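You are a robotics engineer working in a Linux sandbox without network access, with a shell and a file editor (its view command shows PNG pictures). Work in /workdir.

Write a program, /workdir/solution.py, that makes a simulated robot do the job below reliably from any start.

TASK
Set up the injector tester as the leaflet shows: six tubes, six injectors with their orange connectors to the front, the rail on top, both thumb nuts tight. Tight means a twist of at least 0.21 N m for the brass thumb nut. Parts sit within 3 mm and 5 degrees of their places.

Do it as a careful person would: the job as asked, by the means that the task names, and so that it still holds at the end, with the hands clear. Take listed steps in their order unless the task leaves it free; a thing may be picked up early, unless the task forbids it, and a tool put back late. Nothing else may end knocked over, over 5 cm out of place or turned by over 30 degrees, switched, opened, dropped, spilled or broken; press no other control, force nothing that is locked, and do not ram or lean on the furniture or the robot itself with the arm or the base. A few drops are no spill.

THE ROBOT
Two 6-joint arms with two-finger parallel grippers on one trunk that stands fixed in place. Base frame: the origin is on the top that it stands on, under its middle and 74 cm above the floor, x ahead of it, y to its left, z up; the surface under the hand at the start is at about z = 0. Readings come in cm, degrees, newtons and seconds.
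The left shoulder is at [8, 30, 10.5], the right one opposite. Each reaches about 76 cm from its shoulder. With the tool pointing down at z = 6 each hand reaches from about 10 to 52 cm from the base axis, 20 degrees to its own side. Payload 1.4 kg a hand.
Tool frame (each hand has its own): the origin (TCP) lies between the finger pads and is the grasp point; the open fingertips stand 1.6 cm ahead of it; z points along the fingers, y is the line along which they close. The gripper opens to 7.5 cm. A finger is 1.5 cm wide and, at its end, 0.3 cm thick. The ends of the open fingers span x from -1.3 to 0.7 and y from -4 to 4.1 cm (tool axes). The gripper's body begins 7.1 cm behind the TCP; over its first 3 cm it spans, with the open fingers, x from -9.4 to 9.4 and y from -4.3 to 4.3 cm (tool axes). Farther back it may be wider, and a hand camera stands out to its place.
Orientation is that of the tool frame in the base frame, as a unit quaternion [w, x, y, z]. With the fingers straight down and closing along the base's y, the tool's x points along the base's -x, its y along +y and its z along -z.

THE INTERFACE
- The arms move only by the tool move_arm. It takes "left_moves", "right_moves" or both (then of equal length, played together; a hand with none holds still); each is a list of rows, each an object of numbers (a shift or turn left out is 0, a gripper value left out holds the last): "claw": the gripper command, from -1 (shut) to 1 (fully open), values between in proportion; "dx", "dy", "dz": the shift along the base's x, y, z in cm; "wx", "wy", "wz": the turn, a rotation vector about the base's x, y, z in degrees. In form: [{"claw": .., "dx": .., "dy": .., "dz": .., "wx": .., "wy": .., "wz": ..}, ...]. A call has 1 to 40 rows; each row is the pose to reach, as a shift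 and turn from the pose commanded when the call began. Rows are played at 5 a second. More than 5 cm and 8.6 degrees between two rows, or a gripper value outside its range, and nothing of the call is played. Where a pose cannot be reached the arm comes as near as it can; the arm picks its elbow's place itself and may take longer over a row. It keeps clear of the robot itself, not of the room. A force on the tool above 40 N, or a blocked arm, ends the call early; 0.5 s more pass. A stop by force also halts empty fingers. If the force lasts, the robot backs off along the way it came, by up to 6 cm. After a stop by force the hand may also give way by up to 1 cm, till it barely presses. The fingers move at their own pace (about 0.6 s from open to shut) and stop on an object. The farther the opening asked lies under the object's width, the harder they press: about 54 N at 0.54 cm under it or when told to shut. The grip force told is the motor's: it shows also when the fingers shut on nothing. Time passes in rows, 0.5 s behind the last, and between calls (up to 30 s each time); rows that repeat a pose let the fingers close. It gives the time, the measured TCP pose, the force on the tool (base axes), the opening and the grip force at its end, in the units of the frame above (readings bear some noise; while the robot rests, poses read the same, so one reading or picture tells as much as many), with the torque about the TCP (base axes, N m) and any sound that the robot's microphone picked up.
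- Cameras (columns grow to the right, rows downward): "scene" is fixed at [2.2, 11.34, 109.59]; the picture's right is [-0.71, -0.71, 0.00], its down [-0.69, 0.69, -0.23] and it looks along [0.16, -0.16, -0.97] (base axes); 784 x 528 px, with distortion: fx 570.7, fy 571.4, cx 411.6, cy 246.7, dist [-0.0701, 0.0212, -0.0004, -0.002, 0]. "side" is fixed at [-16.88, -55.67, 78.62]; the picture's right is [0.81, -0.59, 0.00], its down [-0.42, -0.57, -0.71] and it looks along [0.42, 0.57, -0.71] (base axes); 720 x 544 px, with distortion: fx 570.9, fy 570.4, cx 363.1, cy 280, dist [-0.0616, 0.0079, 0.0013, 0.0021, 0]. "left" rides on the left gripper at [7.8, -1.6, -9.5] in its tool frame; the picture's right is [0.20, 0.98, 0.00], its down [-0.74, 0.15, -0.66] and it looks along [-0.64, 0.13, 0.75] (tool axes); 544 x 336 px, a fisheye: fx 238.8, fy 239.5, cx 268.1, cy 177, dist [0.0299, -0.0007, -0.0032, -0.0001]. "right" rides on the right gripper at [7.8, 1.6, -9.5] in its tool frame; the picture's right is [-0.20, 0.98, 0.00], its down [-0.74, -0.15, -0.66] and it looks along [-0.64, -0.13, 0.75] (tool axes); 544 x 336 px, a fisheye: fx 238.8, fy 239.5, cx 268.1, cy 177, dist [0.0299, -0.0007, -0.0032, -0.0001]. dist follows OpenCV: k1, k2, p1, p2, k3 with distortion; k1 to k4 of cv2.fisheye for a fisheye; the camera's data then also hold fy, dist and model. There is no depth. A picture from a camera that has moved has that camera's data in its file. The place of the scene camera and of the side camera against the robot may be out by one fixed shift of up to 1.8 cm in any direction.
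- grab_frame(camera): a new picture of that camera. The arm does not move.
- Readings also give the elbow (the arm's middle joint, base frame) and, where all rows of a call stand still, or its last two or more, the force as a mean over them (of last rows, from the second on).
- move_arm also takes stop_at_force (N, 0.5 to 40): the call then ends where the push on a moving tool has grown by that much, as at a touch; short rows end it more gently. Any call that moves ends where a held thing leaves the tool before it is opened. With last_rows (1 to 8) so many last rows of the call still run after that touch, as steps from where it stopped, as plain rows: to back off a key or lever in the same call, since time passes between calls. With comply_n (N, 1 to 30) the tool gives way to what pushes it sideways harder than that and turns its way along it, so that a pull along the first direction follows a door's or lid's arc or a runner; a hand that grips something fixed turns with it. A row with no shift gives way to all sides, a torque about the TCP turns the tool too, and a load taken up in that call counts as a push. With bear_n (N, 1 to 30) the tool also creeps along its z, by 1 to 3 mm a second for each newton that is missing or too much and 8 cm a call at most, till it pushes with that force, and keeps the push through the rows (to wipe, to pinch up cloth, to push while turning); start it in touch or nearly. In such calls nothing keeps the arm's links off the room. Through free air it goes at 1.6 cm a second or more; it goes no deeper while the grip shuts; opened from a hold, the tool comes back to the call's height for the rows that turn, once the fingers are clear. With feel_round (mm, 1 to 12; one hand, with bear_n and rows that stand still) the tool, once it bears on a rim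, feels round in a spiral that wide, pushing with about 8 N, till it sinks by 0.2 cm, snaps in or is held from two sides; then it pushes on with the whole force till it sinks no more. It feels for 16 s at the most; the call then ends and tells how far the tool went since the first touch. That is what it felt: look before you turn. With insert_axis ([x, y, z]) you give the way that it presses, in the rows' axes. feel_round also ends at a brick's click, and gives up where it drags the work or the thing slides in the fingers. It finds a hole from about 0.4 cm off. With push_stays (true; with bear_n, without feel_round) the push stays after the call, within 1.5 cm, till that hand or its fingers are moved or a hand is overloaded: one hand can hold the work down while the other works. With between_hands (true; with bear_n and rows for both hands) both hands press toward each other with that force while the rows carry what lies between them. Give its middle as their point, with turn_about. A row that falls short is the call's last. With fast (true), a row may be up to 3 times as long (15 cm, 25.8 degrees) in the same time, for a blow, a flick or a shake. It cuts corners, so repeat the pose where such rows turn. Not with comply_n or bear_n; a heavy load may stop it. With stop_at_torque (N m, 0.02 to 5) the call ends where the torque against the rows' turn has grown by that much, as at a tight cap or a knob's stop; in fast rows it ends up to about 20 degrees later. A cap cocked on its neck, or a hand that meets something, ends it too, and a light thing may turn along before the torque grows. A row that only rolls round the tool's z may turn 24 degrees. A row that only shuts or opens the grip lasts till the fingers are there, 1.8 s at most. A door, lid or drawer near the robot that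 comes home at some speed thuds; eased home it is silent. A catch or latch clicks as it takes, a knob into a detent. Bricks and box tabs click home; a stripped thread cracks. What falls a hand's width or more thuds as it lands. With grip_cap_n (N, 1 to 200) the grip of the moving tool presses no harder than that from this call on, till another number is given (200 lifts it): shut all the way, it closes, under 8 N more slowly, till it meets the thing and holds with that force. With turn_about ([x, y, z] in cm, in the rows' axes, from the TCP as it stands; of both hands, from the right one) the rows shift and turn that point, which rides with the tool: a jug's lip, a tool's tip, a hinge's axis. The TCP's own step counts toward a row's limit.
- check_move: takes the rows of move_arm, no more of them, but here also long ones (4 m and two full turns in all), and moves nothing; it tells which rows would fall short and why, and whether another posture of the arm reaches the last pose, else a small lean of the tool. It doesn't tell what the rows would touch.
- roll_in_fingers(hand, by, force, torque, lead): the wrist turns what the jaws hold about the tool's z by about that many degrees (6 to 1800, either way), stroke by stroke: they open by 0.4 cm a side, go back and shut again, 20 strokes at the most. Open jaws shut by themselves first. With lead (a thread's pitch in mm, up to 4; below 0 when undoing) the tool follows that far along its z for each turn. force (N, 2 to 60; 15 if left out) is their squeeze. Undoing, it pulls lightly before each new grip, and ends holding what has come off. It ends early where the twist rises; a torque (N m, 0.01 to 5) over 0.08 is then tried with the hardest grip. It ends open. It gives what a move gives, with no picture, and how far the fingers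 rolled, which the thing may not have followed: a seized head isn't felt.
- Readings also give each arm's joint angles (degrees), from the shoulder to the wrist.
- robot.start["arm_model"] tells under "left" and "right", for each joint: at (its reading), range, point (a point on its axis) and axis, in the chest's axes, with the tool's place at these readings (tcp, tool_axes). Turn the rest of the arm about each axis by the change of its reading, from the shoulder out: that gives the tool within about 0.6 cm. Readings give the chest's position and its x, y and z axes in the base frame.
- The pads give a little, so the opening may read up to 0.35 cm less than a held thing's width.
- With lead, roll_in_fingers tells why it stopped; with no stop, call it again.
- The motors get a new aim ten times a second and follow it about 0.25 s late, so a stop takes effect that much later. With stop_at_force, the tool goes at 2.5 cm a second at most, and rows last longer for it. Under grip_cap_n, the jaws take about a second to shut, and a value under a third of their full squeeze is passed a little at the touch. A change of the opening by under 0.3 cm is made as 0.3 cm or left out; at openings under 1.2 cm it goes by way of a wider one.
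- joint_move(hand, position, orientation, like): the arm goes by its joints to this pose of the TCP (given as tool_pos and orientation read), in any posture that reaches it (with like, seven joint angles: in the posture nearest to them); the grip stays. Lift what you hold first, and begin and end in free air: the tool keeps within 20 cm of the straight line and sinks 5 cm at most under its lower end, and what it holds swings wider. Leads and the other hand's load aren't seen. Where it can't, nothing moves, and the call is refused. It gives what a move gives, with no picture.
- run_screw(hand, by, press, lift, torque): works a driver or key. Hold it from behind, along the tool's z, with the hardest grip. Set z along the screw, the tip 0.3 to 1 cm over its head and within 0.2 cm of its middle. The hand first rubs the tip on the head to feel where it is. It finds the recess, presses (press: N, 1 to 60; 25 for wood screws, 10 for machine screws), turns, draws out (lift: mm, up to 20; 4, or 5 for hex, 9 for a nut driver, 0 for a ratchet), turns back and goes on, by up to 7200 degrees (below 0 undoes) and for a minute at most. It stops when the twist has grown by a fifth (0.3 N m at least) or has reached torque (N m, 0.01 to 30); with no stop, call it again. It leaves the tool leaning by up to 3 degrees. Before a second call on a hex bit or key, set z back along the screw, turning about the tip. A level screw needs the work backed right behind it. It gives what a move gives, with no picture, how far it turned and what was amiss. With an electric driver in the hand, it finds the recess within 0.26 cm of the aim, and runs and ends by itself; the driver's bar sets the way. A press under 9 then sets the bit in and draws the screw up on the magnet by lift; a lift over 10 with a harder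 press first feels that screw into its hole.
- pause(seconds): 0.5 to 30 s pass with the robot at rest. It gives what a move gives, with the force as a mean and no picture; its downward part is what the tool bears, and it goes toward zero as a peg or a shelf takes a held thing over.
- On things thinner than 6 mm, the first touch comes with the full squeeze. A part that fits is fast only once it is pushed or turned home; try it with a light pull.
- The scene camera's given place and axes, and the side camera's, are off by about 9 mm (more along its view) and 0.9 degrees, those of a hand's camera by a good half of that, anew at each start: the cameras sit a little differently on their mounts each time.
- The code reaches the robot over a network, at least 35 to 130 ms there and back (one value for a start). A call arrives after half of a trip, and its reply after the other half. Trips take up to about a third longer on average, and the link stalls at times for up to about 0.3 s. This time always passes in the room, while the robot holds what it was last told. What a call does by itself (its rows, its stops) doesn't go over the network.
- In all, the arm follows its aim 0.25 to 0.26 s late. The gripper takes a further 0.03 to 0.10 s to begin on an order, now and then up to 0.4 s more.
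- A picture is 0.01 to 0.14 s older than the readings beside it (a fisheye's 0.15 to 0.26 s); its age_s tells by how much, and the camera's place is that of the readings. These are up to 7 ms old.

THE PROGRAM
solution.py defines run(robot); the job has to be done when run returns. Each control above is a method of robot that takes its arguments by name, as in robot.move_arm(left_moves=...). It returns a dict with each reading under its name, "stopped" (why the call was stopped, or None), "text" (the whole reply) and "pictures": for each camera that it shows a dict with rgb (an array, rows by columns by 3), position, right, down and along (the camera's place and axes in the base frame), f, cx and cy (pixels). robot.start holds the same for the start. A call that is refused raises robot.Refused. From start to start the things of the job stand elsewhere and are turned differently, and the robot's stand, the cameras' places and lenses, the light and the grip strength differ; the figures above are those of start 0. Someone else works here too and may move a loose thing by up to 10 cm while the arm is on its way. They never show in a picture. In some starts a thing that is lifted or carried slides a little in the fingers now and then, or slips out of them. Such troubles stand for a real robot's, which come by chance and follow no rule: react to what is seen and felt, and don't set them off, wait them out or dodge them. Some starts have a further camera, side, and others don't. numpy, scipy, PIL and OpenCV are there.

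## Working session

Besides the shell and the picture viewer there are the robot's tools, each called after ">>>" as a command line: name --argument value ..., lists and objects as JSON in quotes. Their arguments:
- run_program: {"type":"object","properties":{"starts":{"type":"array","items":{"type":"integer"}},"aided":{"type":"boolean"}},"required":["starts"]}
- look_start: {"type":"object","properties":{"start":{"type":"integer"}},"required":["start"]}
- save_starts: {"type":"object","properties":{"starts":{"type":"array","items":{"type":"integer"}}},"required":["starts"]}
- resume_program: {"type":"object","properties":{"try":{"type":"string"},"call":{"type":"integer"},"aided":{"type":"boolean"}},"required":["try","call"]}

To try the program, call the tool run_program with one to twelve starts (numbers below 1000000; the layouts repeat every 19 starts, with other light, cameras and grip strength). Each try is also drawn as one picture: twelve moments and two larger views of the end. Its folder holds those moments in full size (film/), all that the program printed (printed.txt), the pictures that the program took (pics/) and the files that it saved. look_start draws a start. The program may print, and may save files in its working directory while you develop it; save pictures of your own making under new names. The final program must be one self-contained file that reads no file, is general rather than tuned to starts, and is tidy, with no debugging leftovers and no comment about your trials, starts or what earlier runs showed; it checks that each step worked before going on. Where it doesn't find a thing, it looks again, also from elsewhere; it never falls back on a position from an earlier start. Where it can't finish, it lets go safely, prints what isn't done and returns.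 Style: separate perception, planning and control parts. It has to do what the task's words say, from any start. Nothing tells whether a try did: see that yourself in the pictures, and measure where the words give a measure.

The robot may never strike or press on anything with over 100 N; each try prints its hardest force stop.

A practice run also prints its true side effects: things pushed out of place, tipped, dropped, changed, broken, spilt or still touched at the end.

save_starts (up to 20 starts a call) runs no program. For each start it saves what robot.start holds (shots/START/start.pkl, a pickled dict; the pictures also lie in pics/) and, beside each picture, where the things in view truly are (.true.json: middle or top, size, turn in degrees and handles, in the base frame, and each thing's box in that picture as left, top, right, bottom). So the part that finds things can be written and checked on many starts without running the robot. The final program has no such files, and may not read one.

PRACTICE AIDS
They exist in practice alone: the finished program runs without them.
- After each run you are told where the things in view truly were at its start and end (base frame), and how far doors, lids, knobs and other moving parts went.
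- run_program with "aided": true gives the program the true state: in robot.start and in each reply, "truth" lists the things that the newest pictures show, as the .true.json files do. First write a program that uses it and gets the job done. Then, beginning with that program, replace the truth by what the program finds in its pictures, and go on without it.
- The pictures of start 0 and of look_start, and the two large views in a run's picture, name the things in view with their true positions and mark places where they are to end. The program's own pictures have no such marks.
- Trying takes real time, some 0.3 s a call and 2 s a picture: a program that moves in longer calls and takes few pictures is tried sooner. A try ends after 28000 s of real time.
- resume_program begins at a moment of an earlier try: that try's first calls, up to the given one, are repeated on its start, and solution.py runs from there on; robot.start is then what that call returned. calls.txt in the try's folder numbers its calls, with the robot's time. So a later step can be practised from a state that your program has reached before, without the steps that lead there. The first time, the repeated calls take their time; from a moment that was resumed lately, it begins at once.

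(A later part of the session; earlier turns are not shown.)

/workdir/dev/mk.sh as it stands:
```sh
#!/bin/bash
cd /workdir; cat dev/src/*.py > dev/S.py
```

```bash
cd /workdir; ls dev dev/src; cat dev/final.sh; ls runs | tail -5
```

```text
dev:
R.py
S.py
ba0.py
ba1.py
base.py
cal2.py
cam.py
chk.py
chk2.py
chk3.py
crops.py
drift.py
drift2.py
drift3.py
e1.py
ed.py
final.sh
final_v8.py
final_v9.py
fing.pkl
fing.py
fing2.py
geo.py
hook.py
inj.pkl
inj2.py
k.py
kfit.py
kfit2.py
kin.py
kin0.py
lay.py
lean.pkl
lib0.py
lint.py
mk.sh
mont.py
nutlog.py
nutplot.py
nutseq.py
o1
o2
off.py
ortho.py
p0.py
p1.py
p10.py
p11.py
p12.py
p13.py
p14.py
p15.py
p16.py
p2.py
p20.py
p3.py
p4.py
p5.py
p6.py
p7.py
p8.py
p9.py
probe.sh
rail2.py
raw.py
replay.py
seefit.py
show0.py
shp.py
src
src_v1
src_v2
src_v3
src_v4
src_v5
src_v6
src_v7
src_v8
src_v9
st3.pkl
st3.py
st4.pkl
st4.py
stand1.pkl
stand1.py
stand2.pkl
stand2.py
stands.pkl
t0.py
t2.py
t3.py
t4.py
t_cam.py
t_det.py
t_face.py
t_face2.py
t_fall.py
t_find.py
t_first.py
t_flip.py
t_flip2.py
t_foot.py
t_fore.py
t_lean.py
t_lean2.py
t_lean3.py
t_lie.py
t_light.py
t_light2.py
t_light3.py
t_light4.py
t_nut.py
t_pinch.py
t_plan.py
t_rail.py
t_reg.py
t_side.py
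t_side2.py
t_stand.py
t_stroke.py
t_wood.py
t_wood2.py
t_wood3.py
t_wood4.py
trk.py
util.py
world.py
yawlog.py
yawm.py
z1.py
z2.py

dev/src:
00_head.py
10_kin.py
20_solid.py
25_models.py
26_things.py
30_picture.py
40_fit.py
50_calib.py
55_survey.py
57_bench.py
60_space.py
62_grasp.py
64_plan.py
70_arm.py
75_eyes.py
78_scout.py
80_carry.py
85_nuts.py
87_square.py
90_job.py
#!/bin/bash
# builds the tidy solution.py (no #D lines, no hook)
cd /workdir/dev; ./mk.sh; grep -v '#D$' S.py | python3 -c "import sys; print(sys.stdin.read().rstrip())" > ../solution.py; python3 -m py_compile ../solution.py; wc -l ../solution.py
040_start1021
040_start1025
040_start1088
040_start1103
040_start1150
```

```bash
cd /workdir/dev; cp -r src src_v10; ./final.sh; python3 lint.py; cp ../solution.py final_v10.py; awk 'length>120' ../solution.py | head; grep -n 'note(\|#D\|truth\|open(\|pickle\|start [0-9]' ../solution.py | head -20; head -60 ../solution.py
```

```text
2733 ../solution.py
1775:    def open(self, width=FULL_WIDTH, **options):
2058:            arm.open()
2203:            arm.open(plan.pick.width)
2205:        arm.open(plan.pick.width)
2224:        arm.open(0)
2227:            arm.open(stance.width)
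2317:        arm.open(stance.width)
2396:        self.arm.open(self.width)
2402:        self.arm.open(self.width)
2406:        self.arm.open(0)
2424:            self.arm.open(self.width)
2504:    arm.open(PINCH_WIDTH)
2510:        arm.open(0)
2512:        arm.open(PINCH_WIDTH)
2719:                    arm.open(arm.width + 1.5)
"""Sets up the injector tester: six tubes, six injectors, the rail and two thumb nuts.

The file has four parts:
  geometry    rigid poses, the arms' kinematics and the shapes of the things
  perception  finding things in pictures, and calibrating the arms against the stand
  planning    choice of arm, grasp and free paths
  control     moving the arms, and the steps of the job with their checks

Lengths are in cm, forces in N, and angles in radians unless a name says otherwise.
A pose is a 4 x 4 matrix; a twist is a shift and a rotation vector in a pose's own axes.
"""
import collections
import contextlib
import functools
import itertools

import cv2
import numpy as np
from scipy.linalg import block_diag
from scipy.spatial.distance import cdist
from scipy.spatial.transform import Rotation

DEG = np.pi / 180
HANDS = ("left", "right")
SIDE = {"left": 1, "right": -1}
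UP = np.array([0.0, 0.0, 1.0])


# ======================================================================================
# Geometry: poses
# ======================================================================================

def rot_x(a):
    c, s = np.cos(a), np.sin(a)
    return np.array([[1, 0, 0], [0, c, -s], [0, s, c]])


def rot_y(a):
    c, s = np.cos(a), np.sin(a)
    return np.array([[c, 0, s], [0, 1, 0], [-s, 0, c]])


def rot_z(a):
    c, s = np.cos(a), np.sin(a)
    return np.array([[c, -s, 0], [s, c, 0], [0, 0, 1]])


def make_pose(position=(0, 0, 0), rotation=None):
    pose = np.eye(4)
    pose[:3, 3] = position
    if rotation is not None:
        pose[:3, :3] = rotation
    return pose


def inverse(pose):
    back = pose[:3, :3].T
    return make_pose(-back @ pose[:3, 3], back)
```

```bash
cd /workdir; cmp solution.py dev/final_v10.py && echo same; wc -l solution.py; tail -5 solution.py; ls runs | tail -3
```

```text
same
2733 solution.py
            print("All steps are carried out.")


def run(robot):
    Job(robot).work()
040_start1088
040_start1103
040_start1150
```

>>> run_program --starts '[400,401,402,403,404,405,406,407,408,409,410,411]' --aided false

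```text
start 400: the program ran to its end; ended at 1898 s after 1012 calls; force stops 0; side effects: none; picture: runs/041_start400/film.png
truly, at the start (base frame, cm): measuring tube middle [20.3, 22.6, 5.0], turned -126.0 degrees; fuel injector middle [26.6, -25.2, 4.0], turned -83.0 degrees; measuring tube middle [27.7, 33.5, 5.0], turned -116.0 degrees; fuel injector middle [27.2, -30.2, 4.0], turned -83.0 degrees; measuring tube middle [15.8, 34.4, 5.0], turned 81.0 degrees; fuel injector middle [27.9, -35.2, 4.0], turned -83.0 degrees; measuring tube middle [40.2, 27.4, 5.0], turned 157.0 degrees; fuel injector middle [33.1, -24.4, 4.0], turned -83.0 degrees; measuring tube middle [46.0, 34.2, 5.0], turned -76.0 degrees; fuel injector middle [33.7, -29.4, 4.0], turned -83.0 degrees; measuring tube middle [34.4, 47.6, 5.0], turned -75.0 degrees; fuel injector middle [34.3, -34.3, 4.0], turned -83.0 degrees; red fuel rail middle [45.9, 5.5, 2.1], turned -85.0 degrees; brass thumb nut middle [48.0, 25.8, 1.0], turned -120.0 degrees; brass thumb nut middle [40.9, -21.4, 1.0], turned -86.0 degrees; injector holder middle [31.0, -29.7, 1.1], turned -83.0 degrees
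truly, at the end (base frame, cm): measuring tube middle [31.6, 7.3, 7.0], turned 174.0 degrees; fuel injector middle [30.7, -1.9, 13.8], turned -90.0 degrees; measuring tube middle [31.5, -1.9, 7.0], turned 83.0 degrees; fuel injector middle [30.7, 2.7, 13.8], turned -91.0 degrees; measuring tube middle [31.5, 2.7, 7.0], turned -59.0 degrees; fuel injector middle [30.8, 16.5, 13.8], turned -89.0 degrees; measuring tube middle [31.5, 11.9, 7.0], turned 38.0 degrees; fuel injector middle [30.8, 7.3, 13.8], turned -90.0 degrees; measuring tube middle [31.5, -6.5, 7.0], turned -156.0 degrees; fuel injector middle [30.8, -6.5, 13.8], turned -89.0 degrees; measuring tube middle [31.5, 16.5, 7.0], turned 174.0 degrees; fuel injector middle [30.7, 11.9, 13.8], turned -90.0 degrees; red fuel rail middle [31.5, 5.0, 18.0], turned -90.0 degrees; brass thumb nut middle [31.5, 20.2, 19.5], turned -97.0 degrees; brass thumb nut middle [31.5, -10.2, 19.5], turned 1.0 degrees
All steps are carried out.

start 401: the program ran to its end; ended at 2401 s after 1196 calls; force stops 0; side effects: none; picture: runs/041_start401/film.png
truly, at the start (base frame, cm): measuring tube middle [17.1, 20.0, 5.0], turned -70.0 degrees; fuel injector middle [29.1, -30.9, 4.0], turned -102.0 degrees; measuring tube middle [27.0, 24.4, 5.0], turned 79.0 degrees; fuel injector middle [28.1, -35.8, 4.0], turned -102.0 degrees; measuring tube middle [25.7, 34.5, 5.0], turned -88.0 degrees; fuel injector middle [27.1, -40.7, 4.0], turned -102.0 degrees; measuring tube middle [33.5, 19.8, 5.0], turned -32.0 degrees; fuel injector middle [35.5, -32.2, 4.0], turned -102.0 degrees; measuring tube middle [46.3, 20.5, 5.0], turned -66.0 degrees; fuel injector middle [34.5, -37.1, 4.0], turned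 -102.0 degrees; measuring tube middle [42.5, 31.3, 5.0], turned -120.0 degrees; fuel injector middle [33.5, -42.0, 4.0], turned -102.0 degrees; red fuel rail middle [46.8, -6.1, 2.1], turned -104.0 degrees; brass thumb nut middle [45.2, 14.5, 1.0], turned -102.0 degrees; brass thumb nut middle [46.0, -28.0, 1.0], turned -112.0 degrees; injector holder middle [31.8, -36.6, 1.1], turned -102.0 degrees
truly, at the end (base frame, cm): measuring tube middle [31.5, 6.5, 7.0], turned -55.0 degrees; fuel injector middle [30.8, -7.3, 13.8], turned -90.0 degrees; measuring tube middle [31.5, 1.9, 7.0], turned 50.0 degrees; fuel injector middle [30.7, -2.7, 13.8], turned -90.0 degrees; measuring tube middle [31.5, -16.5, 7.0], turned 124.0 degrees; fuel injector middle [30.8, 1.9, 13.8], turned -88.0 degrees; measuring tube middle [31.5, -7.3, 7.0], turned -142.0 degrees; fuel injector middle [30.8, -16.5, 13.8], turned -90.0 degrees; measuring tube middle [31.5, -2.7, 7.0], turned -156.0 degrees; fuel injector middle [30.8, 6.5, 13.8], turned -89.0 degrees; measuring tube middle [31.5, -11.9, 7.0], turned 109.0 degrees; fuel injector middle [30.8, -11.9, 13.8], turned -90.0 degrees; red fuel rail middle [31.5, -5.0, 18.0], turned -90.0 degrees; brass thumb nut middle [31.5, 10.2, 19.5], turned -92.0 degrees; brass thumb nut middle [31.5, -20.2, 19.5], turned -40.0 degrees
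All steps are carried out.

start 402: the program ran to its end; ended at 2152 s after 1053 calls; force stops 0; side effects: none; picture: runs/041_start402/film.png
truly, at the start (base frame, cm): measuring tube middle [24.3, 28.7, 5.0], turned -56.0 degrees; fuel injector middle [15.1, -16.1, 4.0], turned -75.0 degrees; measuring tube middle [28.6, 35.4, 5.0], turned -104.0 degrees; fuel injector middle [16.3, -21.0, 4.0], turned -75.0 degrees; measuring tube middle [17.0, 42.8, 5.0], turned -31.0 degrees; fuel injector middle [17.6, -25.8, 4.0], turned -75.0 degrees; measuring tube middle [40.8, 34.3, 5.0], turned -87.0 degrees; fuel injector middle [21.4, -14.5, 4.0], turned -75.0 degrees; measuring tube middle [49.0, 34.3, 5.0], turned -66.0 degrees; fuel injector middle [22.6, -19.3, 4.0], turned -75.0 degrees; measuring tube middle [38.7, 41.6, 5.0], turned 8.0 degrees; fuel injector middle [23.9, -24.2, 4.0], turned -75.0 degrees; red fuel rail middle [44.1, 8.9, 2.1], turned -105.0 degrees; brass thumb nut middle [47.9, 28.9, 1.0], turned -90.0 degrees; brass thumb nut middle [33.2, -19.5, 1.0], turned -66.0 degrees; injector holder middle [20.0, -20.0, 1.1], turned -75.0 degrees
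truly, at the end (base frame, cm): measuring tube middle [31.6, 7.3, 7.0], turned -124.0 degrees; fuel injector middle [30.8, 11.9, 13.8], turned -90.0 degrees; measuring tube middle [31.5, 16.5, 7.0], turned 176.0 degrees; fuel injector middle [30.8, 7.3, 13.8], turned -93.0 degrees; measuring tube middle [31.5, 2.7, 7.0], turned 178.0 degrees; fuel injector middle [30.8, 2.7, 13.8], turned -90.0 degrees; measuring tube middle [31.5, -6.5, 7.0], turned -137.0 degrees; fuel injector middle [30.8, 16.5, 13.8], turned -90.0 degrees; measuring tube middle [31.5, -1.9, 7.0], turned -116.0 degrees; fuel injector middle [30.8, -6.5, 13.8], turned -89.0 degrees; measuring tube middle [31.5, 11.9, 7.0], turned -123.0 degrees; fuel injector middle [30.8, -1.9, 13.8], turned -89.0 degrees; red fuel rail middle [31.6, 5.0, 18.0], turned -90.0 degrees; brass thumb nut middle [31.5, 20.2, 19.5], turned -29.0 degrees; brass thumb nut middle [31.5, -10.2, 19.5], turned -99.0 degrees
All steps are carried out.

start 403: the program ran to its end; ended at 2265 s after 1065 calls; force stops 0; side effects: none; picture: runs/041_start403/film.png
truly, at the start (base frame, cm): measuring tube middle [17.6, 17.1, 5.0], turned 145.0 degrees; fuel injector middle [23.6, -30.3, 4.0], turned -82.0 degrees; measuring tube middle [20.0, 27.1, 5.0], turned -125.0 degrees; fuel injector middle [24.3, -35.2, 4.0], turned -82.0 degrees; measuring tube middle [27.5, 26.3, 5.0], turned -106.0 degrees; fuel injector middle [25.0, -40.2, 4.0], turned -82.0 degrees; measuring tube middle [43.6, 20.2, 5.0], turned -104.0 degrees; fuel injector middle [30.0, -29.4, 4.0], turned -82.0 degrees; measuring tube middle [34.4, 28.3, 5.0], turned -94.0 degrees; fuel injector middle [30.7, -34.3, 4.0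], turned -82.0 degrees; measuring tube middle [25.5, 20.6, 5.0], turned -93.0 degrees; fuel injector middle [31.4, -39.3, 4.0], turned -82.0 degrees; red fuel rail middle [47.0, -3.7, 2.1], turned 105.0 degrees; brass thumb nut middle [50.2, 18.8, 1.0], turned 39.0 degrees; brass thumb nut middle [46.9, -24.7, 1.0], turned -88.0 degrees; injector holder middle [28.0, -34.7, 1.1], turned -82.0 degrees
truly, at the end (base frame, cm): measuring tube middle [31.5, 6.5, 7.0], turned 98.0 degrees; fuel injector middle [30.8, -7.3, 13.8], turned -89.0 degrees; measuring tube middle [31.6, -11.9, 7.0], turned 144.0 degrees; fuel injector middle [30.8, -2.7, 13.8], turned -89.0 degrees; measuring tube middle [31.6, -2.7, 7.0], turned -146.0 degrees; fuel injector middle [30.8, 1.9, 13.8], turned -91.0 degrees; measuring tube middle [31.6, 1.9, 7.0], turned -124.0 degrees; fuel injector middle [30.8, 6.5, 13.8], turned -90.0 degrees; measuring tube middle [31.6, -16.5, 7.0], turned 126.0 degrees; fuel injector middle [30.8, -16.5, 13.8], turned -90.0 degrees; measuring tube middle [31.5, -7.3, 7.0], turned -93.0 degrees; fuel injector middle [30.8, -11.9, 13.8], turned -89.0 degrees; red fuel rail middle [31.5, -5.0, 18.0], turned 90.0 degrees; brass thumb nut middle [31.5, 10.2, 19.6], turned -30.0 degrees; brass thumb nut middle [31.5, -20.2, 19.5], turned -22.0 degrees
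All steps are carried out.

start 404: the program ran to its end; ended at 2106 s after 1046 calls; force stops 0; side effects: none; picture: runs/041_start404/film.png
truly, at the start (base frame, cm): measuring tube middle [17.7, 21.0, 5.0], turned -118.0 degrees; fuel injector middle [18.2, -35.9, 4.0], turned -55.0 degrees; measuring tube middle [23.0, 14.9, 5.0], turned -97.0 degrees; fuel injector middle [21.0, -40.0, 4.0], turned -55.0 degrees; measuring tube middle [15.3, 30.8, 5.0], turned -93.0 degrees; fuel injector middle [23.9, -44.2, 4.0], turned -55.0 degrees; measuring tube middle [42.1, 21.1, 5.0], turned -119.0 degrees; fuel injector middle [23.6, -32.2, 4.0], turned -55.0 degrees; measuring tube middle [26.4, 21.7, 5.0], turned -74.0 degrees; fuel injector middle [26.4, -36.3, 4.0], turned -55.0 degrees; measuring tube middle [35.6, 25.8, 5.0], turned -125.0 degrees; fuel injector middle [29.2, -40.5, 4.0], turned -55.0 degrees; red fuel rail middle [44.8, 0.6, 2.1], turned -97.0 degrees; brass thumb nut middle [51.5, 25.6, 1.0], turned 0.0 degrees; brass thumb nut middle [38.5, -30.4, 1.0], turned -82.0 degrees; injector holder middle [24.1, -37.9, 1.1], turned -55.0 degrees
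truly, at the end (base frame, cm): measuring tube middle [31.5, -2.7, 7.0], turned -178.0 degrees; fuel injector middle [30.8, -2.7, 13.8], turned -89.0 degrees; measuring tube middle [31.5, -16.5, 7.0], turned 171.0 degrees; fuel injector middle [30.8, 1.9, 13.8], turned -89.0 degrees; measuring tube middle [31.5, -7.3, 7.0], turned 166.0 degrees; fuel injector middle [30.8, 6.5, 13.8], turned -89.0 degrees; measuring tube middle [31.5, -11.9, 7.0], turned 92.0 degrees; fuel injector middle [30.8, -11.9, 13.8], turned -89.0 degrees; measuring tube middle [31.5, 1.9, 7.0], turned -133.0 degrees; fuel injector middle [30.8, -7.3, 13.8], turned -89.0 degrees; measuring tube middle [31.5, 6.5, 7.0], turned 145.0 degrees; fuel injector middle [30.8, -16.5, 13.8], turned -88.0 degrees; red fuel rail middle [31.5, -5.0, 18.0], turned -90.0 degrees; brass thumb nut middle [31.5, 10.2, 19.6], turned -40.0 degrees; brass thumb nut middle [31.5, -20.2, 19.5], turned -63.0 degrees; injector holder middle [24.1, -37.9, 1.1], turned -55.0 degrees
All steps are carried out.

start 405: the program ran to its end; ended at 2096 s after 1002 calls; force stops 0; side effects: none; picture: runs/041_start405/film.png
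truly, at the start (base frame, cm): measuring tube middle [24.1, 28.8, 5.0], turned -90.0 degrees; fuel injector middle [24.2, -22.0, 4.0], turned -88.0 degrees; measuring tube middle [21.6, 34.0, 5.0], turned -72.0 degrees; fuel injector middle [24.3, -27.0, 4.0], turned -88.0 degrees; measuring tube middle [28.9, 46.6, 5.0], turned -107.0 degrees; fuel injector middle [24.5, -32.0, 4.0], turned -88.0 degrees; measuring tube middle [40.0, 30.4, 5.0], turned -121.0 degrees; fuel injector middle [30.7, -21.8, 4.0], turned -88.0 degrees; measuring tube middle [47.5, 38.3, 5.0], turned -171.0 degrees; fuel injector middle [30.8, -26.8, 4.0], turned -88.0 degrees; measuring tube middle [34.1, 36.6, 5.0], turned -79.0 degrees; fuel injector middle [31.0, -31.8, 4.0], turned -88.0 degrees; red fuel rail middle [44.7, 9.0, 2.1], turned -98.0 degrees; brass thumb nut middle [47.2, 29.9, 1.0], turned 85.0 degrees; brass thumb nut middle [40.5, -20.9, 1.0], turned -77.0 degrees; injector holder middle [28.1, -26.9, 1.1], turned -88.0 degrees
truly, at the end (base frame, cm): measuring tube middle [31.5, 7.3, 7.0], turned -121.0 degrees; fuel injector middle [30.7, -1.9, 13.8], turned -91.0 degrees; measuring tube middle [31.5, 2.7, 7.0], turned 168.0 degrees; fuel injector middle [30.7, -6.5, 13.8], turned -89.0 degrees; measuring tube middle [31.5, 16.5, 7.0], turned 150.0 degrees; fuel injector middle [30.7, 2.7, 13.8], turned -89.0 degrees; measuring tube middle [31.5, -1.9, 7.0], turned -141.0 degrees; fuel injector middle [30.8, 7.3, 13.8], turned -88.0 degrees; measuring tube middle [31.5, -6.5, 7.0], turned 3.0 degrees; fuel injector middle [30.8, 16.5, 13.8], turned -89.0 degrees; measuring tube middle [31.5, 11.9, 7.0], turned -101.0 degrees; fuel injector middle [30.8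, 11.9, 13.8], turned -90.0 degrees; red fuel rail middle [31.5, 5.0, 18.0], turned -90.0 degrees; brass thumb nut middle [31.5, 20.2, 19.6], turned 66.0 degrees; brass thumb nut middle [31.5, -10.2, 19.5], turned -86.0 degrees
All steps are carried out.

start 406: the program ran to its end; ended at 2169 s after 1077 calls; force stops 0; side effects: none; picture: runs/041_start406/film.png
truly, at the start (base frame, cm): measuring tube middle [20.7, 20.0, 5.0], turned -90.0 degrees; fuel injector middle [25.8, -22.0, 4.0], turned -121.0 degrees; measuring tube middle [20.6, 25.9, 5.0], turned -116.0 degrees; fuel injector middle [23.2, -26.3, 4.0], turned -121.0 degrees; measuring tube middle [21.5, 35.3, 5.0], turned -78.0 degrees; fuel injector middle [20.6, -30.6, 4.0], turned -121.0 degrees; measuring tube middle [27.5, 32.0, 5.0], turned -98.0 degrees; fuel injector middle [31.3, -25.4, 4.0], turned -121.0 degrees; measuring tube middle [30.4, 39.2, 5.0], turned -76.0 degrees; fuel injector middle [28.8, -29.7, 4.0], turned -121.0 degrees; measuring tube middle [23.3, 44.6, 5.0], turned -107.0 degrees; fuel injector middle [26.2, -33.9, 4.0], turned -121.0 degrees; red fuel rail middle [45.8, 11.5, 2.1], turned -89.0 degrees; brass thumb nut middle [41.5, 36.2, 1.0], turned -132.0 degrees; brass thumb nut middle [42.4, -24.8, 1.0], turned -58.0 degrees; injector holder middle [26.4, -28.3, 1.1], turned -121.0 degrees
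truly, at the end (base frame, cm): measuring tube middle [31.5, 12.0, 7.0], turned -79.0 degrees; fuel injector middle [30.8, -6.5, 13.8], turned -90.0 degrees; measuring tube middle [31.5, 2.7, 7.0], turned 153.0 degrees; fuel injector middle [30.7, 7.3, 13.8], turned -89.0 degrees; measuring tube middle [31.5, 7.3, 7.0], turned 179.0 degrees; fuel injector middle [30.8, 2.6, 13.8], turned -88.0 degrees; measuring tube middle [31.5, -1.9, 7.0], turned 162.0 degrees; fuel injector middle [30.8, 16.5, 13.8], turned -90.0 degrees; measuring tube middle [31.5, 16.5, 7.0], turned 173.0 degrees; fuel injector middle [30.7, 11.9, 13.8], turned -89.0 degrees; measuring tube middle [31.5, -6.5, 7.0], turned 171.0 degrees; fuel injector middle [30.7, -1.9, 13.8], turned -90.0 degrees; red fuel rail middle [31.5, 5.0, 18.0], turned -90.0 degrees; brass thumb nut middle [31.5, 20.2, 19.5], turned 148.0 degrees; brass thumb nut middle [31.5, -10.2, 19.5], turned 78.0 degrees
All steps are carried out.

start 407: the program ran to its end; ended at 3080 s after 1311 calls; force stops 0; side effects: none; picture: runs/041_start407/film.png
truly, at the start (base frame, cm): measuring tube middle [19.8, 17.1, 5.0], turned -62.0 degrees; fuel injector middle [22.0, -30.0, 4.0], turned -99.0 degrees; measuring tube middle [26.1, 22.0, 5.0], turned -141.0 degrees; fuel injector middle [21.2, -34.9, 4.0], turned -99.0 degrees; measuring tube middle [24.3, 30.7, 5.0], turned -103.0 degrees; fuel injector middle [20.5, -39.9, 4.0], turned -99.0 degrees; measuring tube middle [33.0, 19.7, 5.0], turned -91.0 degrees; fuel injector middle [28.4, -31.0, 4.0], turned -99.0 degrees; measuring tube middle [32.6, 26.2, 5.0], turned -110.0 degrees; fuel injector middle [27.7, -35.9, 4.0], turned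 -99.0 degrees; measuring tube middle [46.3, 34.1, 5.0], turned -86.0 degrees; fuel injector middle [26.9, -40.8, 4.0], turned -99.0 degrees; red fuel rail middle [43.9, -3.6, 2.1], turned 99.0 degrees; brass thumb nut middle [42.1, 23.2, 1.0], turned -53.0 degrees; brass thumb nut middle [46.3, -28.2, 1.0], turned -179.0 degrees; injector holder middle [25.0, -35.5, 1.1], turned -99.0 degrees
truly, at the end (base frame, cm): measuring tube middle [31.5, -11.9, 7.0], turned -61.0 degrees; fuel injector middle [30.8, -7.4, 13.8], turned -84.0 degrees; measuring tube middle [31.5, 6.5, 7.0], turned -169.0 degrees; fuel injector middle [30.8, -2.7, 13.8], turned -89.0 degrees; measuring tube middle [31.5, 1.9, 7.0], turned 158.0 degrees; fuel injector middle [30.8, -11.9, 13.8], turned -89.0 degrees; measuring tube middle [31.5, -2.7, 7.0], turned -80.0 degrees; fuel injector middle [30.8, 6.5, 13.8], turned -90.0 degrees; measuring tube middle [31.5, -16.5, 7.0], turned -140.0 degrees; fuel injector middle [30.8, -16.5, 13.8], turned -91.0 degrees; measuring tube middle [31.5, -7.3, 7.0], turned 153.0 degrees; fuel injector middle [30.8, 1.9, 13.8], turned -89.0 degrees; red fuel rail middle [31.6, -5.0, 18.0], turned 90.0 degrees; brass thumb nut middle [31.5, 10.2, 19.5], turned 30.0 degrees; brass thumb nut middle [31.5, -20.2, 19.5], turned -154.0 degrees; injector holder middle [25.0, -35.5, 1.1], turned -99.0 degrees
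Not done: the connectors of injectors [4] do not come straight to the front.

start 408: the program ran to its end; ended at 1821 s after 1012 calls; force stops 0; side effects: none; picture: runs/041_start408/film.png
truly, at the start (base frame, cm): measuring tube middle [23.6, 47.7, 5.0], turned 67.0 degrees; fuel injector middle [19.7, -4.9, 4.0], turned -93.0 degrees; measuring tube middle [17.3, 57.4, 5.0], turned -103.0 degrees; fuel injector middle [19.4, -9.9, 4.0], turned -93.0 degrees; measuring tube middle [25.4, 57.7, 5.0], turned -148.0 degrees; fuel injector middle [19.1, -14.9, 4.0], turned -93.0 degrees; measuring tube middle [33.1, 49.9, 5.0], turned -101.0 degrees; fuel injector middle [26.2, -5.3, 4.0], turned -93.0 degrees; measuring tube middle [42.9, 56.5, 5.0], turned -1.0 degrees; fuel injector middle [25.9, -10.3, 4.0], turned -93.0 degrees; measuring tube middle [37.1, 65.2, 5.0], turned -85.0 degrees; fuel injector middle [25.6, -15.2, 4.0], turned -93.0 degrees; red fuel rail middle [46.8, 20.9, 2.1], turned -108.0 degrees; brass thumb nut middle [42.2, 51.4, 1.0], turned -125.0 degrees; brass thumb nut middle [40.2, -2.5, 1.0], turned -78.0 degrees; injector holder middle [23.2, -10.1, 1.1], turned -93.0 degrees
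truly, at the end (base frame, cm): measuring tube middle [31.5, 18.1, 7.0], turned -135.0 degrees; fuel injector middle [30.8, 31.9, 13.8], turned -89.0 degrees; measuring tube middle [31.5, 36.5, 7.0], turned -126.0 degrees; fuel injector middle [30.7, 13.5, 13.8], turned -90.0 degrees; measuring tube middle [31.5, 31.9, 7.0], turned 101.0 degrees; fuel injector middle [30.8, 18.1, 13.8], turned -89.0 degrees; measuring tube middle [31.5, 13.5, 7.0], turned -161.0 degrees; fuel injector middle [30.8, 36.4, 13.8], turned -87.0 degrees; measuring tube middle [31.6, 27.3, 7.0], turned -101.0 degrees; fuel injector middle [30.8, 27.4, 13.8], turned -92.0 degrees; measuring tube middle [31.6, 22.7, 7.0], turned -169.0 degrees; fuel injector middle [31.2, 22.0, 13.8], turned -26.0 degrees; red fuel rail middle [31.5, 25.0, 18.0], turned -90.0 degrees; brass thumb nut middle [31.5, 9.8, 19.5], turned -60.0 degrees; brass thumb nut middle [31.5, 40.2, 19.5], turned -70.0 degrees
Not done: the connectors of injectors [4] do not come straight to the front.

start 409: the program ran to its end; ended at 2638 s after 1282 calls; force stops 0; side effects: none; picture: runs/041_start409/film.png
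truly, at the start (base frame, cm): measuring tube middle [20.9, 16.3, 5.0], turned -99.0 degrees; fuel injector middle [22.6, -36.0, 4.0], turned -76.0 degrees; measuring tube middle [25.8, 25.0, 5.0], turned 85.0 degrees; fuel injector middle [23.8, -40.9, 4.0], turned -76.0 degrees; measuring tube middle [28.1, 31.9, 5.0], turned -77.0 degrees; fuel injector middle [25.0, -45.7, 4.0], turned -76.0 degrees; measuring tube middle [31.8, 20.2, 5.0], turned -107.0 degrees; fuel injector middle [28.9, -34.4, 4.0], turned -76.0 degrees; measuring tube middle [47.7, 25.7, 5.0], turned -88.0 degrees; fuel injector middle [30.1, -39.3, 4.0], turned -76.0 degrees; measuring tube middle [34.0, 33.7, 5.0], turned -64.0 degrees; fuel injector middle [31.3, -44.1, 4.0], turned -76.0 degrees; red fuel rail middle [48.7, 2.5, 2.1], turned -101.0 degrees; brass thumb nut middle [57.3, 19.7, 1.0], turned -58.0 degrees; brass thumb nut middle [50.1, -30.8, 1.0], turned -91.0 degrees; injector holder middle [27.5, -40.0, 1.1], turned -76.0 degrees
truly, at the end (base frame, cm): measuring tube middle [31.5, 6.5, 7.0], turned -28.0 degrees; fuel injector middle [30.8, -7.3, 13.8], turned -87.0 degrees; measuring tube middle [31.5, -7.3, 7.0], turned 85.0 degrees; fuel injector middle [30.7, -2.7, 13.8], turned -87.0 degrees; measuring tube middle [31.5, 1.9, 7.0], turned -126.0 degrees; fuel injector middle [30.7, 6.5, 13.8], turned -90.0 degrees; measuring tube middle [31.5, -16.5, 7.0], turned 174.0 degrees; fuel injector middle [30.8, -16.5, 13.8], turned -90.0 degrees; measuring tube middle [31.5, -11.9, 7.0], turned -124.0 degrees; fuel injector middle [30.7, -11.9, 13.8], turned -92.0 degrees; measuring tube middle [31.5, -2.7, 7.0], turned 173.0 degrees; fuel injector middle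 [30.7, 1.9, 13.8], turned -89.0 degrees; red fuel rail middle [31.5, -5.0, 18.0], turned -90.0 degrees; brass thumb nut middle [31.5, -20.2, 19.5], turned 65.0 degrees; brass thumb nut middle [31.5, 10.2, 19.5], turned 38.0 degrees; injector holder middle [27.5, -40.0, 1.1], turned -76.0 degrees
All steps are carried out.

start 410: the program ran to its end; ended at 2108 s after 1067 calls; force stops 0; side effects: none; picture: runs/041_start410/film.png
truly, at the start (base frame, cm): measuring tube middle [39.6, 15.1, 5.0], turned -69.0 degrees; fuel injector middle [17.7, -33.8, 4.0], turned -86.0 degrees; measuring tube middle [21.0, 15.6, 5.0], turned -14.0 degrees; fuel injector middle [18.0, -38.8, 4.0], turned -86.0 degrees; measuring tube middle [26.9, 26.8, 5.0], turned -65.0 degrees; fuel injector middle [18.4, -43.8, 4.0], turned -86.0 degrees; measuring tube middle [45.2, 15.2, 5.0], turned -73.0 degrees; fuel injector middle [24.2, -33.3, 4.0], turned -86.0 degrees; measuring tube middle [37.0, 22.0, 5.0], turned -53.0 degrees; fuel injector middle [24.5, -38.3, 4.0], turned -86.0 degrees; measuring tube middle [25.7, 38.1, 5.0], turned -122.0 degrees; fuel injector middle [24.8, -43.3, 4.0], turned -86.0 degrees; red fuel rail middle [46.4, -8.0, 2.1], turned 71.0 degrees; brass thumb nut middle [47.1, 21.8, 1.0], turned 68.0 degrees; brass thumb nut middle [33.3, -30.4, 1.0], turned -67.0 degrees; injector holder middle [21.8, -38.5, 1.1], turned -86.0 degrees
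truly, at the end (base frame, cm): measuring tube middle [31.5, 1.9, 7.0], turned -118.0 degrees; fuel injector middle [30.8, -7.3, 13.8], turned -90.0 degrees; measuring tube middle [31.5, -11.9, 7.0], turned -23.0 degrees; fuel injector middle [30.8, -11.9, 13.8], turned -92.0 degrees; measuring tube middle [31.5, -16.5, 7.0], turned -86.0 degrees; fuel injector middle [30.8, -16.5, 13.8], turned -90.0 degrees; measuring tube middle [31.6, -7.3, 7.0], turned -103.0 degrees; fuel injector middle [30.8, -2.7, 13.8], turned -88.0 degrees; measuring tube middle [31.5, -2.7, 7.0], turned -70.0 degrees; fuel injector middle [30.8, 1.9, 13.8], turned -90.0 degrees; measuring tube middle [31.5, 6.5, 7.0], turned 147.0 degrees; fuel injector middle [30.8, 6.5, 13.8], turned -90.0 degrees; red fuel rail middle [31.6, -5.0, 18.0], turned 90.0 degrees; brass thumb nut middle [31.5, 10.2, 19.6], turned 71.0 degrees; brass thumb nut middle [31.5, -20.2, 19.5], turned -51.0 degrees; injector holder middle [21.8, -38.5, 1.1], turned -86.0 degrees
All steps are carried out.

start 411: the program ran to its end; ended at 2359 s after 1175 calls; force stops 0; side effects: none; picture: runs/041_start411/film.png
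truly, at the start (base frame, cm): measuring tube middle [22.8, 33.6, 5.0], turned -119.0 degrees; fuel injector middle [25.0, -27.0, 4.0], turned -55.0 degrees; measuring tube middle [41.2, 31.2, 5.0], turned -98.0 degrees; fuel injector middle [27.9, -31.1, 4.0], turned -55.0 degrees; measuring tube middle [30.8, 32.9, 5.0], turned -86.0 degrees; fuel injector middle [30.8, -35.2, 4.0], turned -55.0 degrees; measuring tube middle [36.2, 29.5, 5.0], turned -91.0 degrees; fuel injector middle [30.4, -23.3, 4.0], turned -55.0 degrees; measuring tube middle [47.5, 32.1, 5.0], turned -108.0 degrees; fuel injector middle [33.2, -27.4, 4.0], turned -55.0 degrees; measuring tube middle [26.8, 47.5, 5.0], turned 167.0 degrees; fuel injector middle [36.1, -31.4, 4.0], turned -55.0 degrees; red fuel rail middle [42.7, 3.4, 2.1], turned -95.0 degrees; brass thumb nut middle [55.5, 17.3, 1.0], turned -168.0 degrees; brass thumb nut middle [49.0, -9.7, 1.0], turned -112.0 degrees; injector holder middle [31.0, -28.9, 1.1], turned -55.0 degrees
truly, at the end (base frame, cm): measuring tube middle [31.5, 11.9, 7.0], turned -159.0 degrees; fuel injector middle [30.8, -6.5, 13.8], turned -90.0 degrees; measuring tube middle [31.5, 7.3, 7.0], turned -138.0 degrees; fuel injector middle [30.7, -1.9, 13.8], turned -90.0 degrees; measuring tube middle [31.5, -6.5, 7.0], turned -117.0 degrees; fuel injector middle [30.7, 16.5, 13.8], turned -89.0 degrees; measuring tube middle [31.5, 2.7, 7.0], turned -93.0 degrees; fuel injector middle [30.8, 2.7, 13.8], turned -89.0 degrees; measuring tube middle [31.5, -1.9, 7.0], turned -158.0 degrees; fuel injector middle [30.7, 7.3, 13.8], turned -93.0 degrees; measuring tube middle [31.5, 16.5, 7.0], turned 47.0 degrees; fuel injector middle [30.7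, 11.9, 13.8], turned -90.0 degrees; red fuel rail middle [31.5, 5.0, 18.0], turned -90.0 degrees; brass thumb nut middle [31.5, 20.2, 19.5], turned -174.0 degrees; brass thumb nut middle [31.5, -10.2, 19.5], turned 11.0 degrees
All steps are carried out.
```

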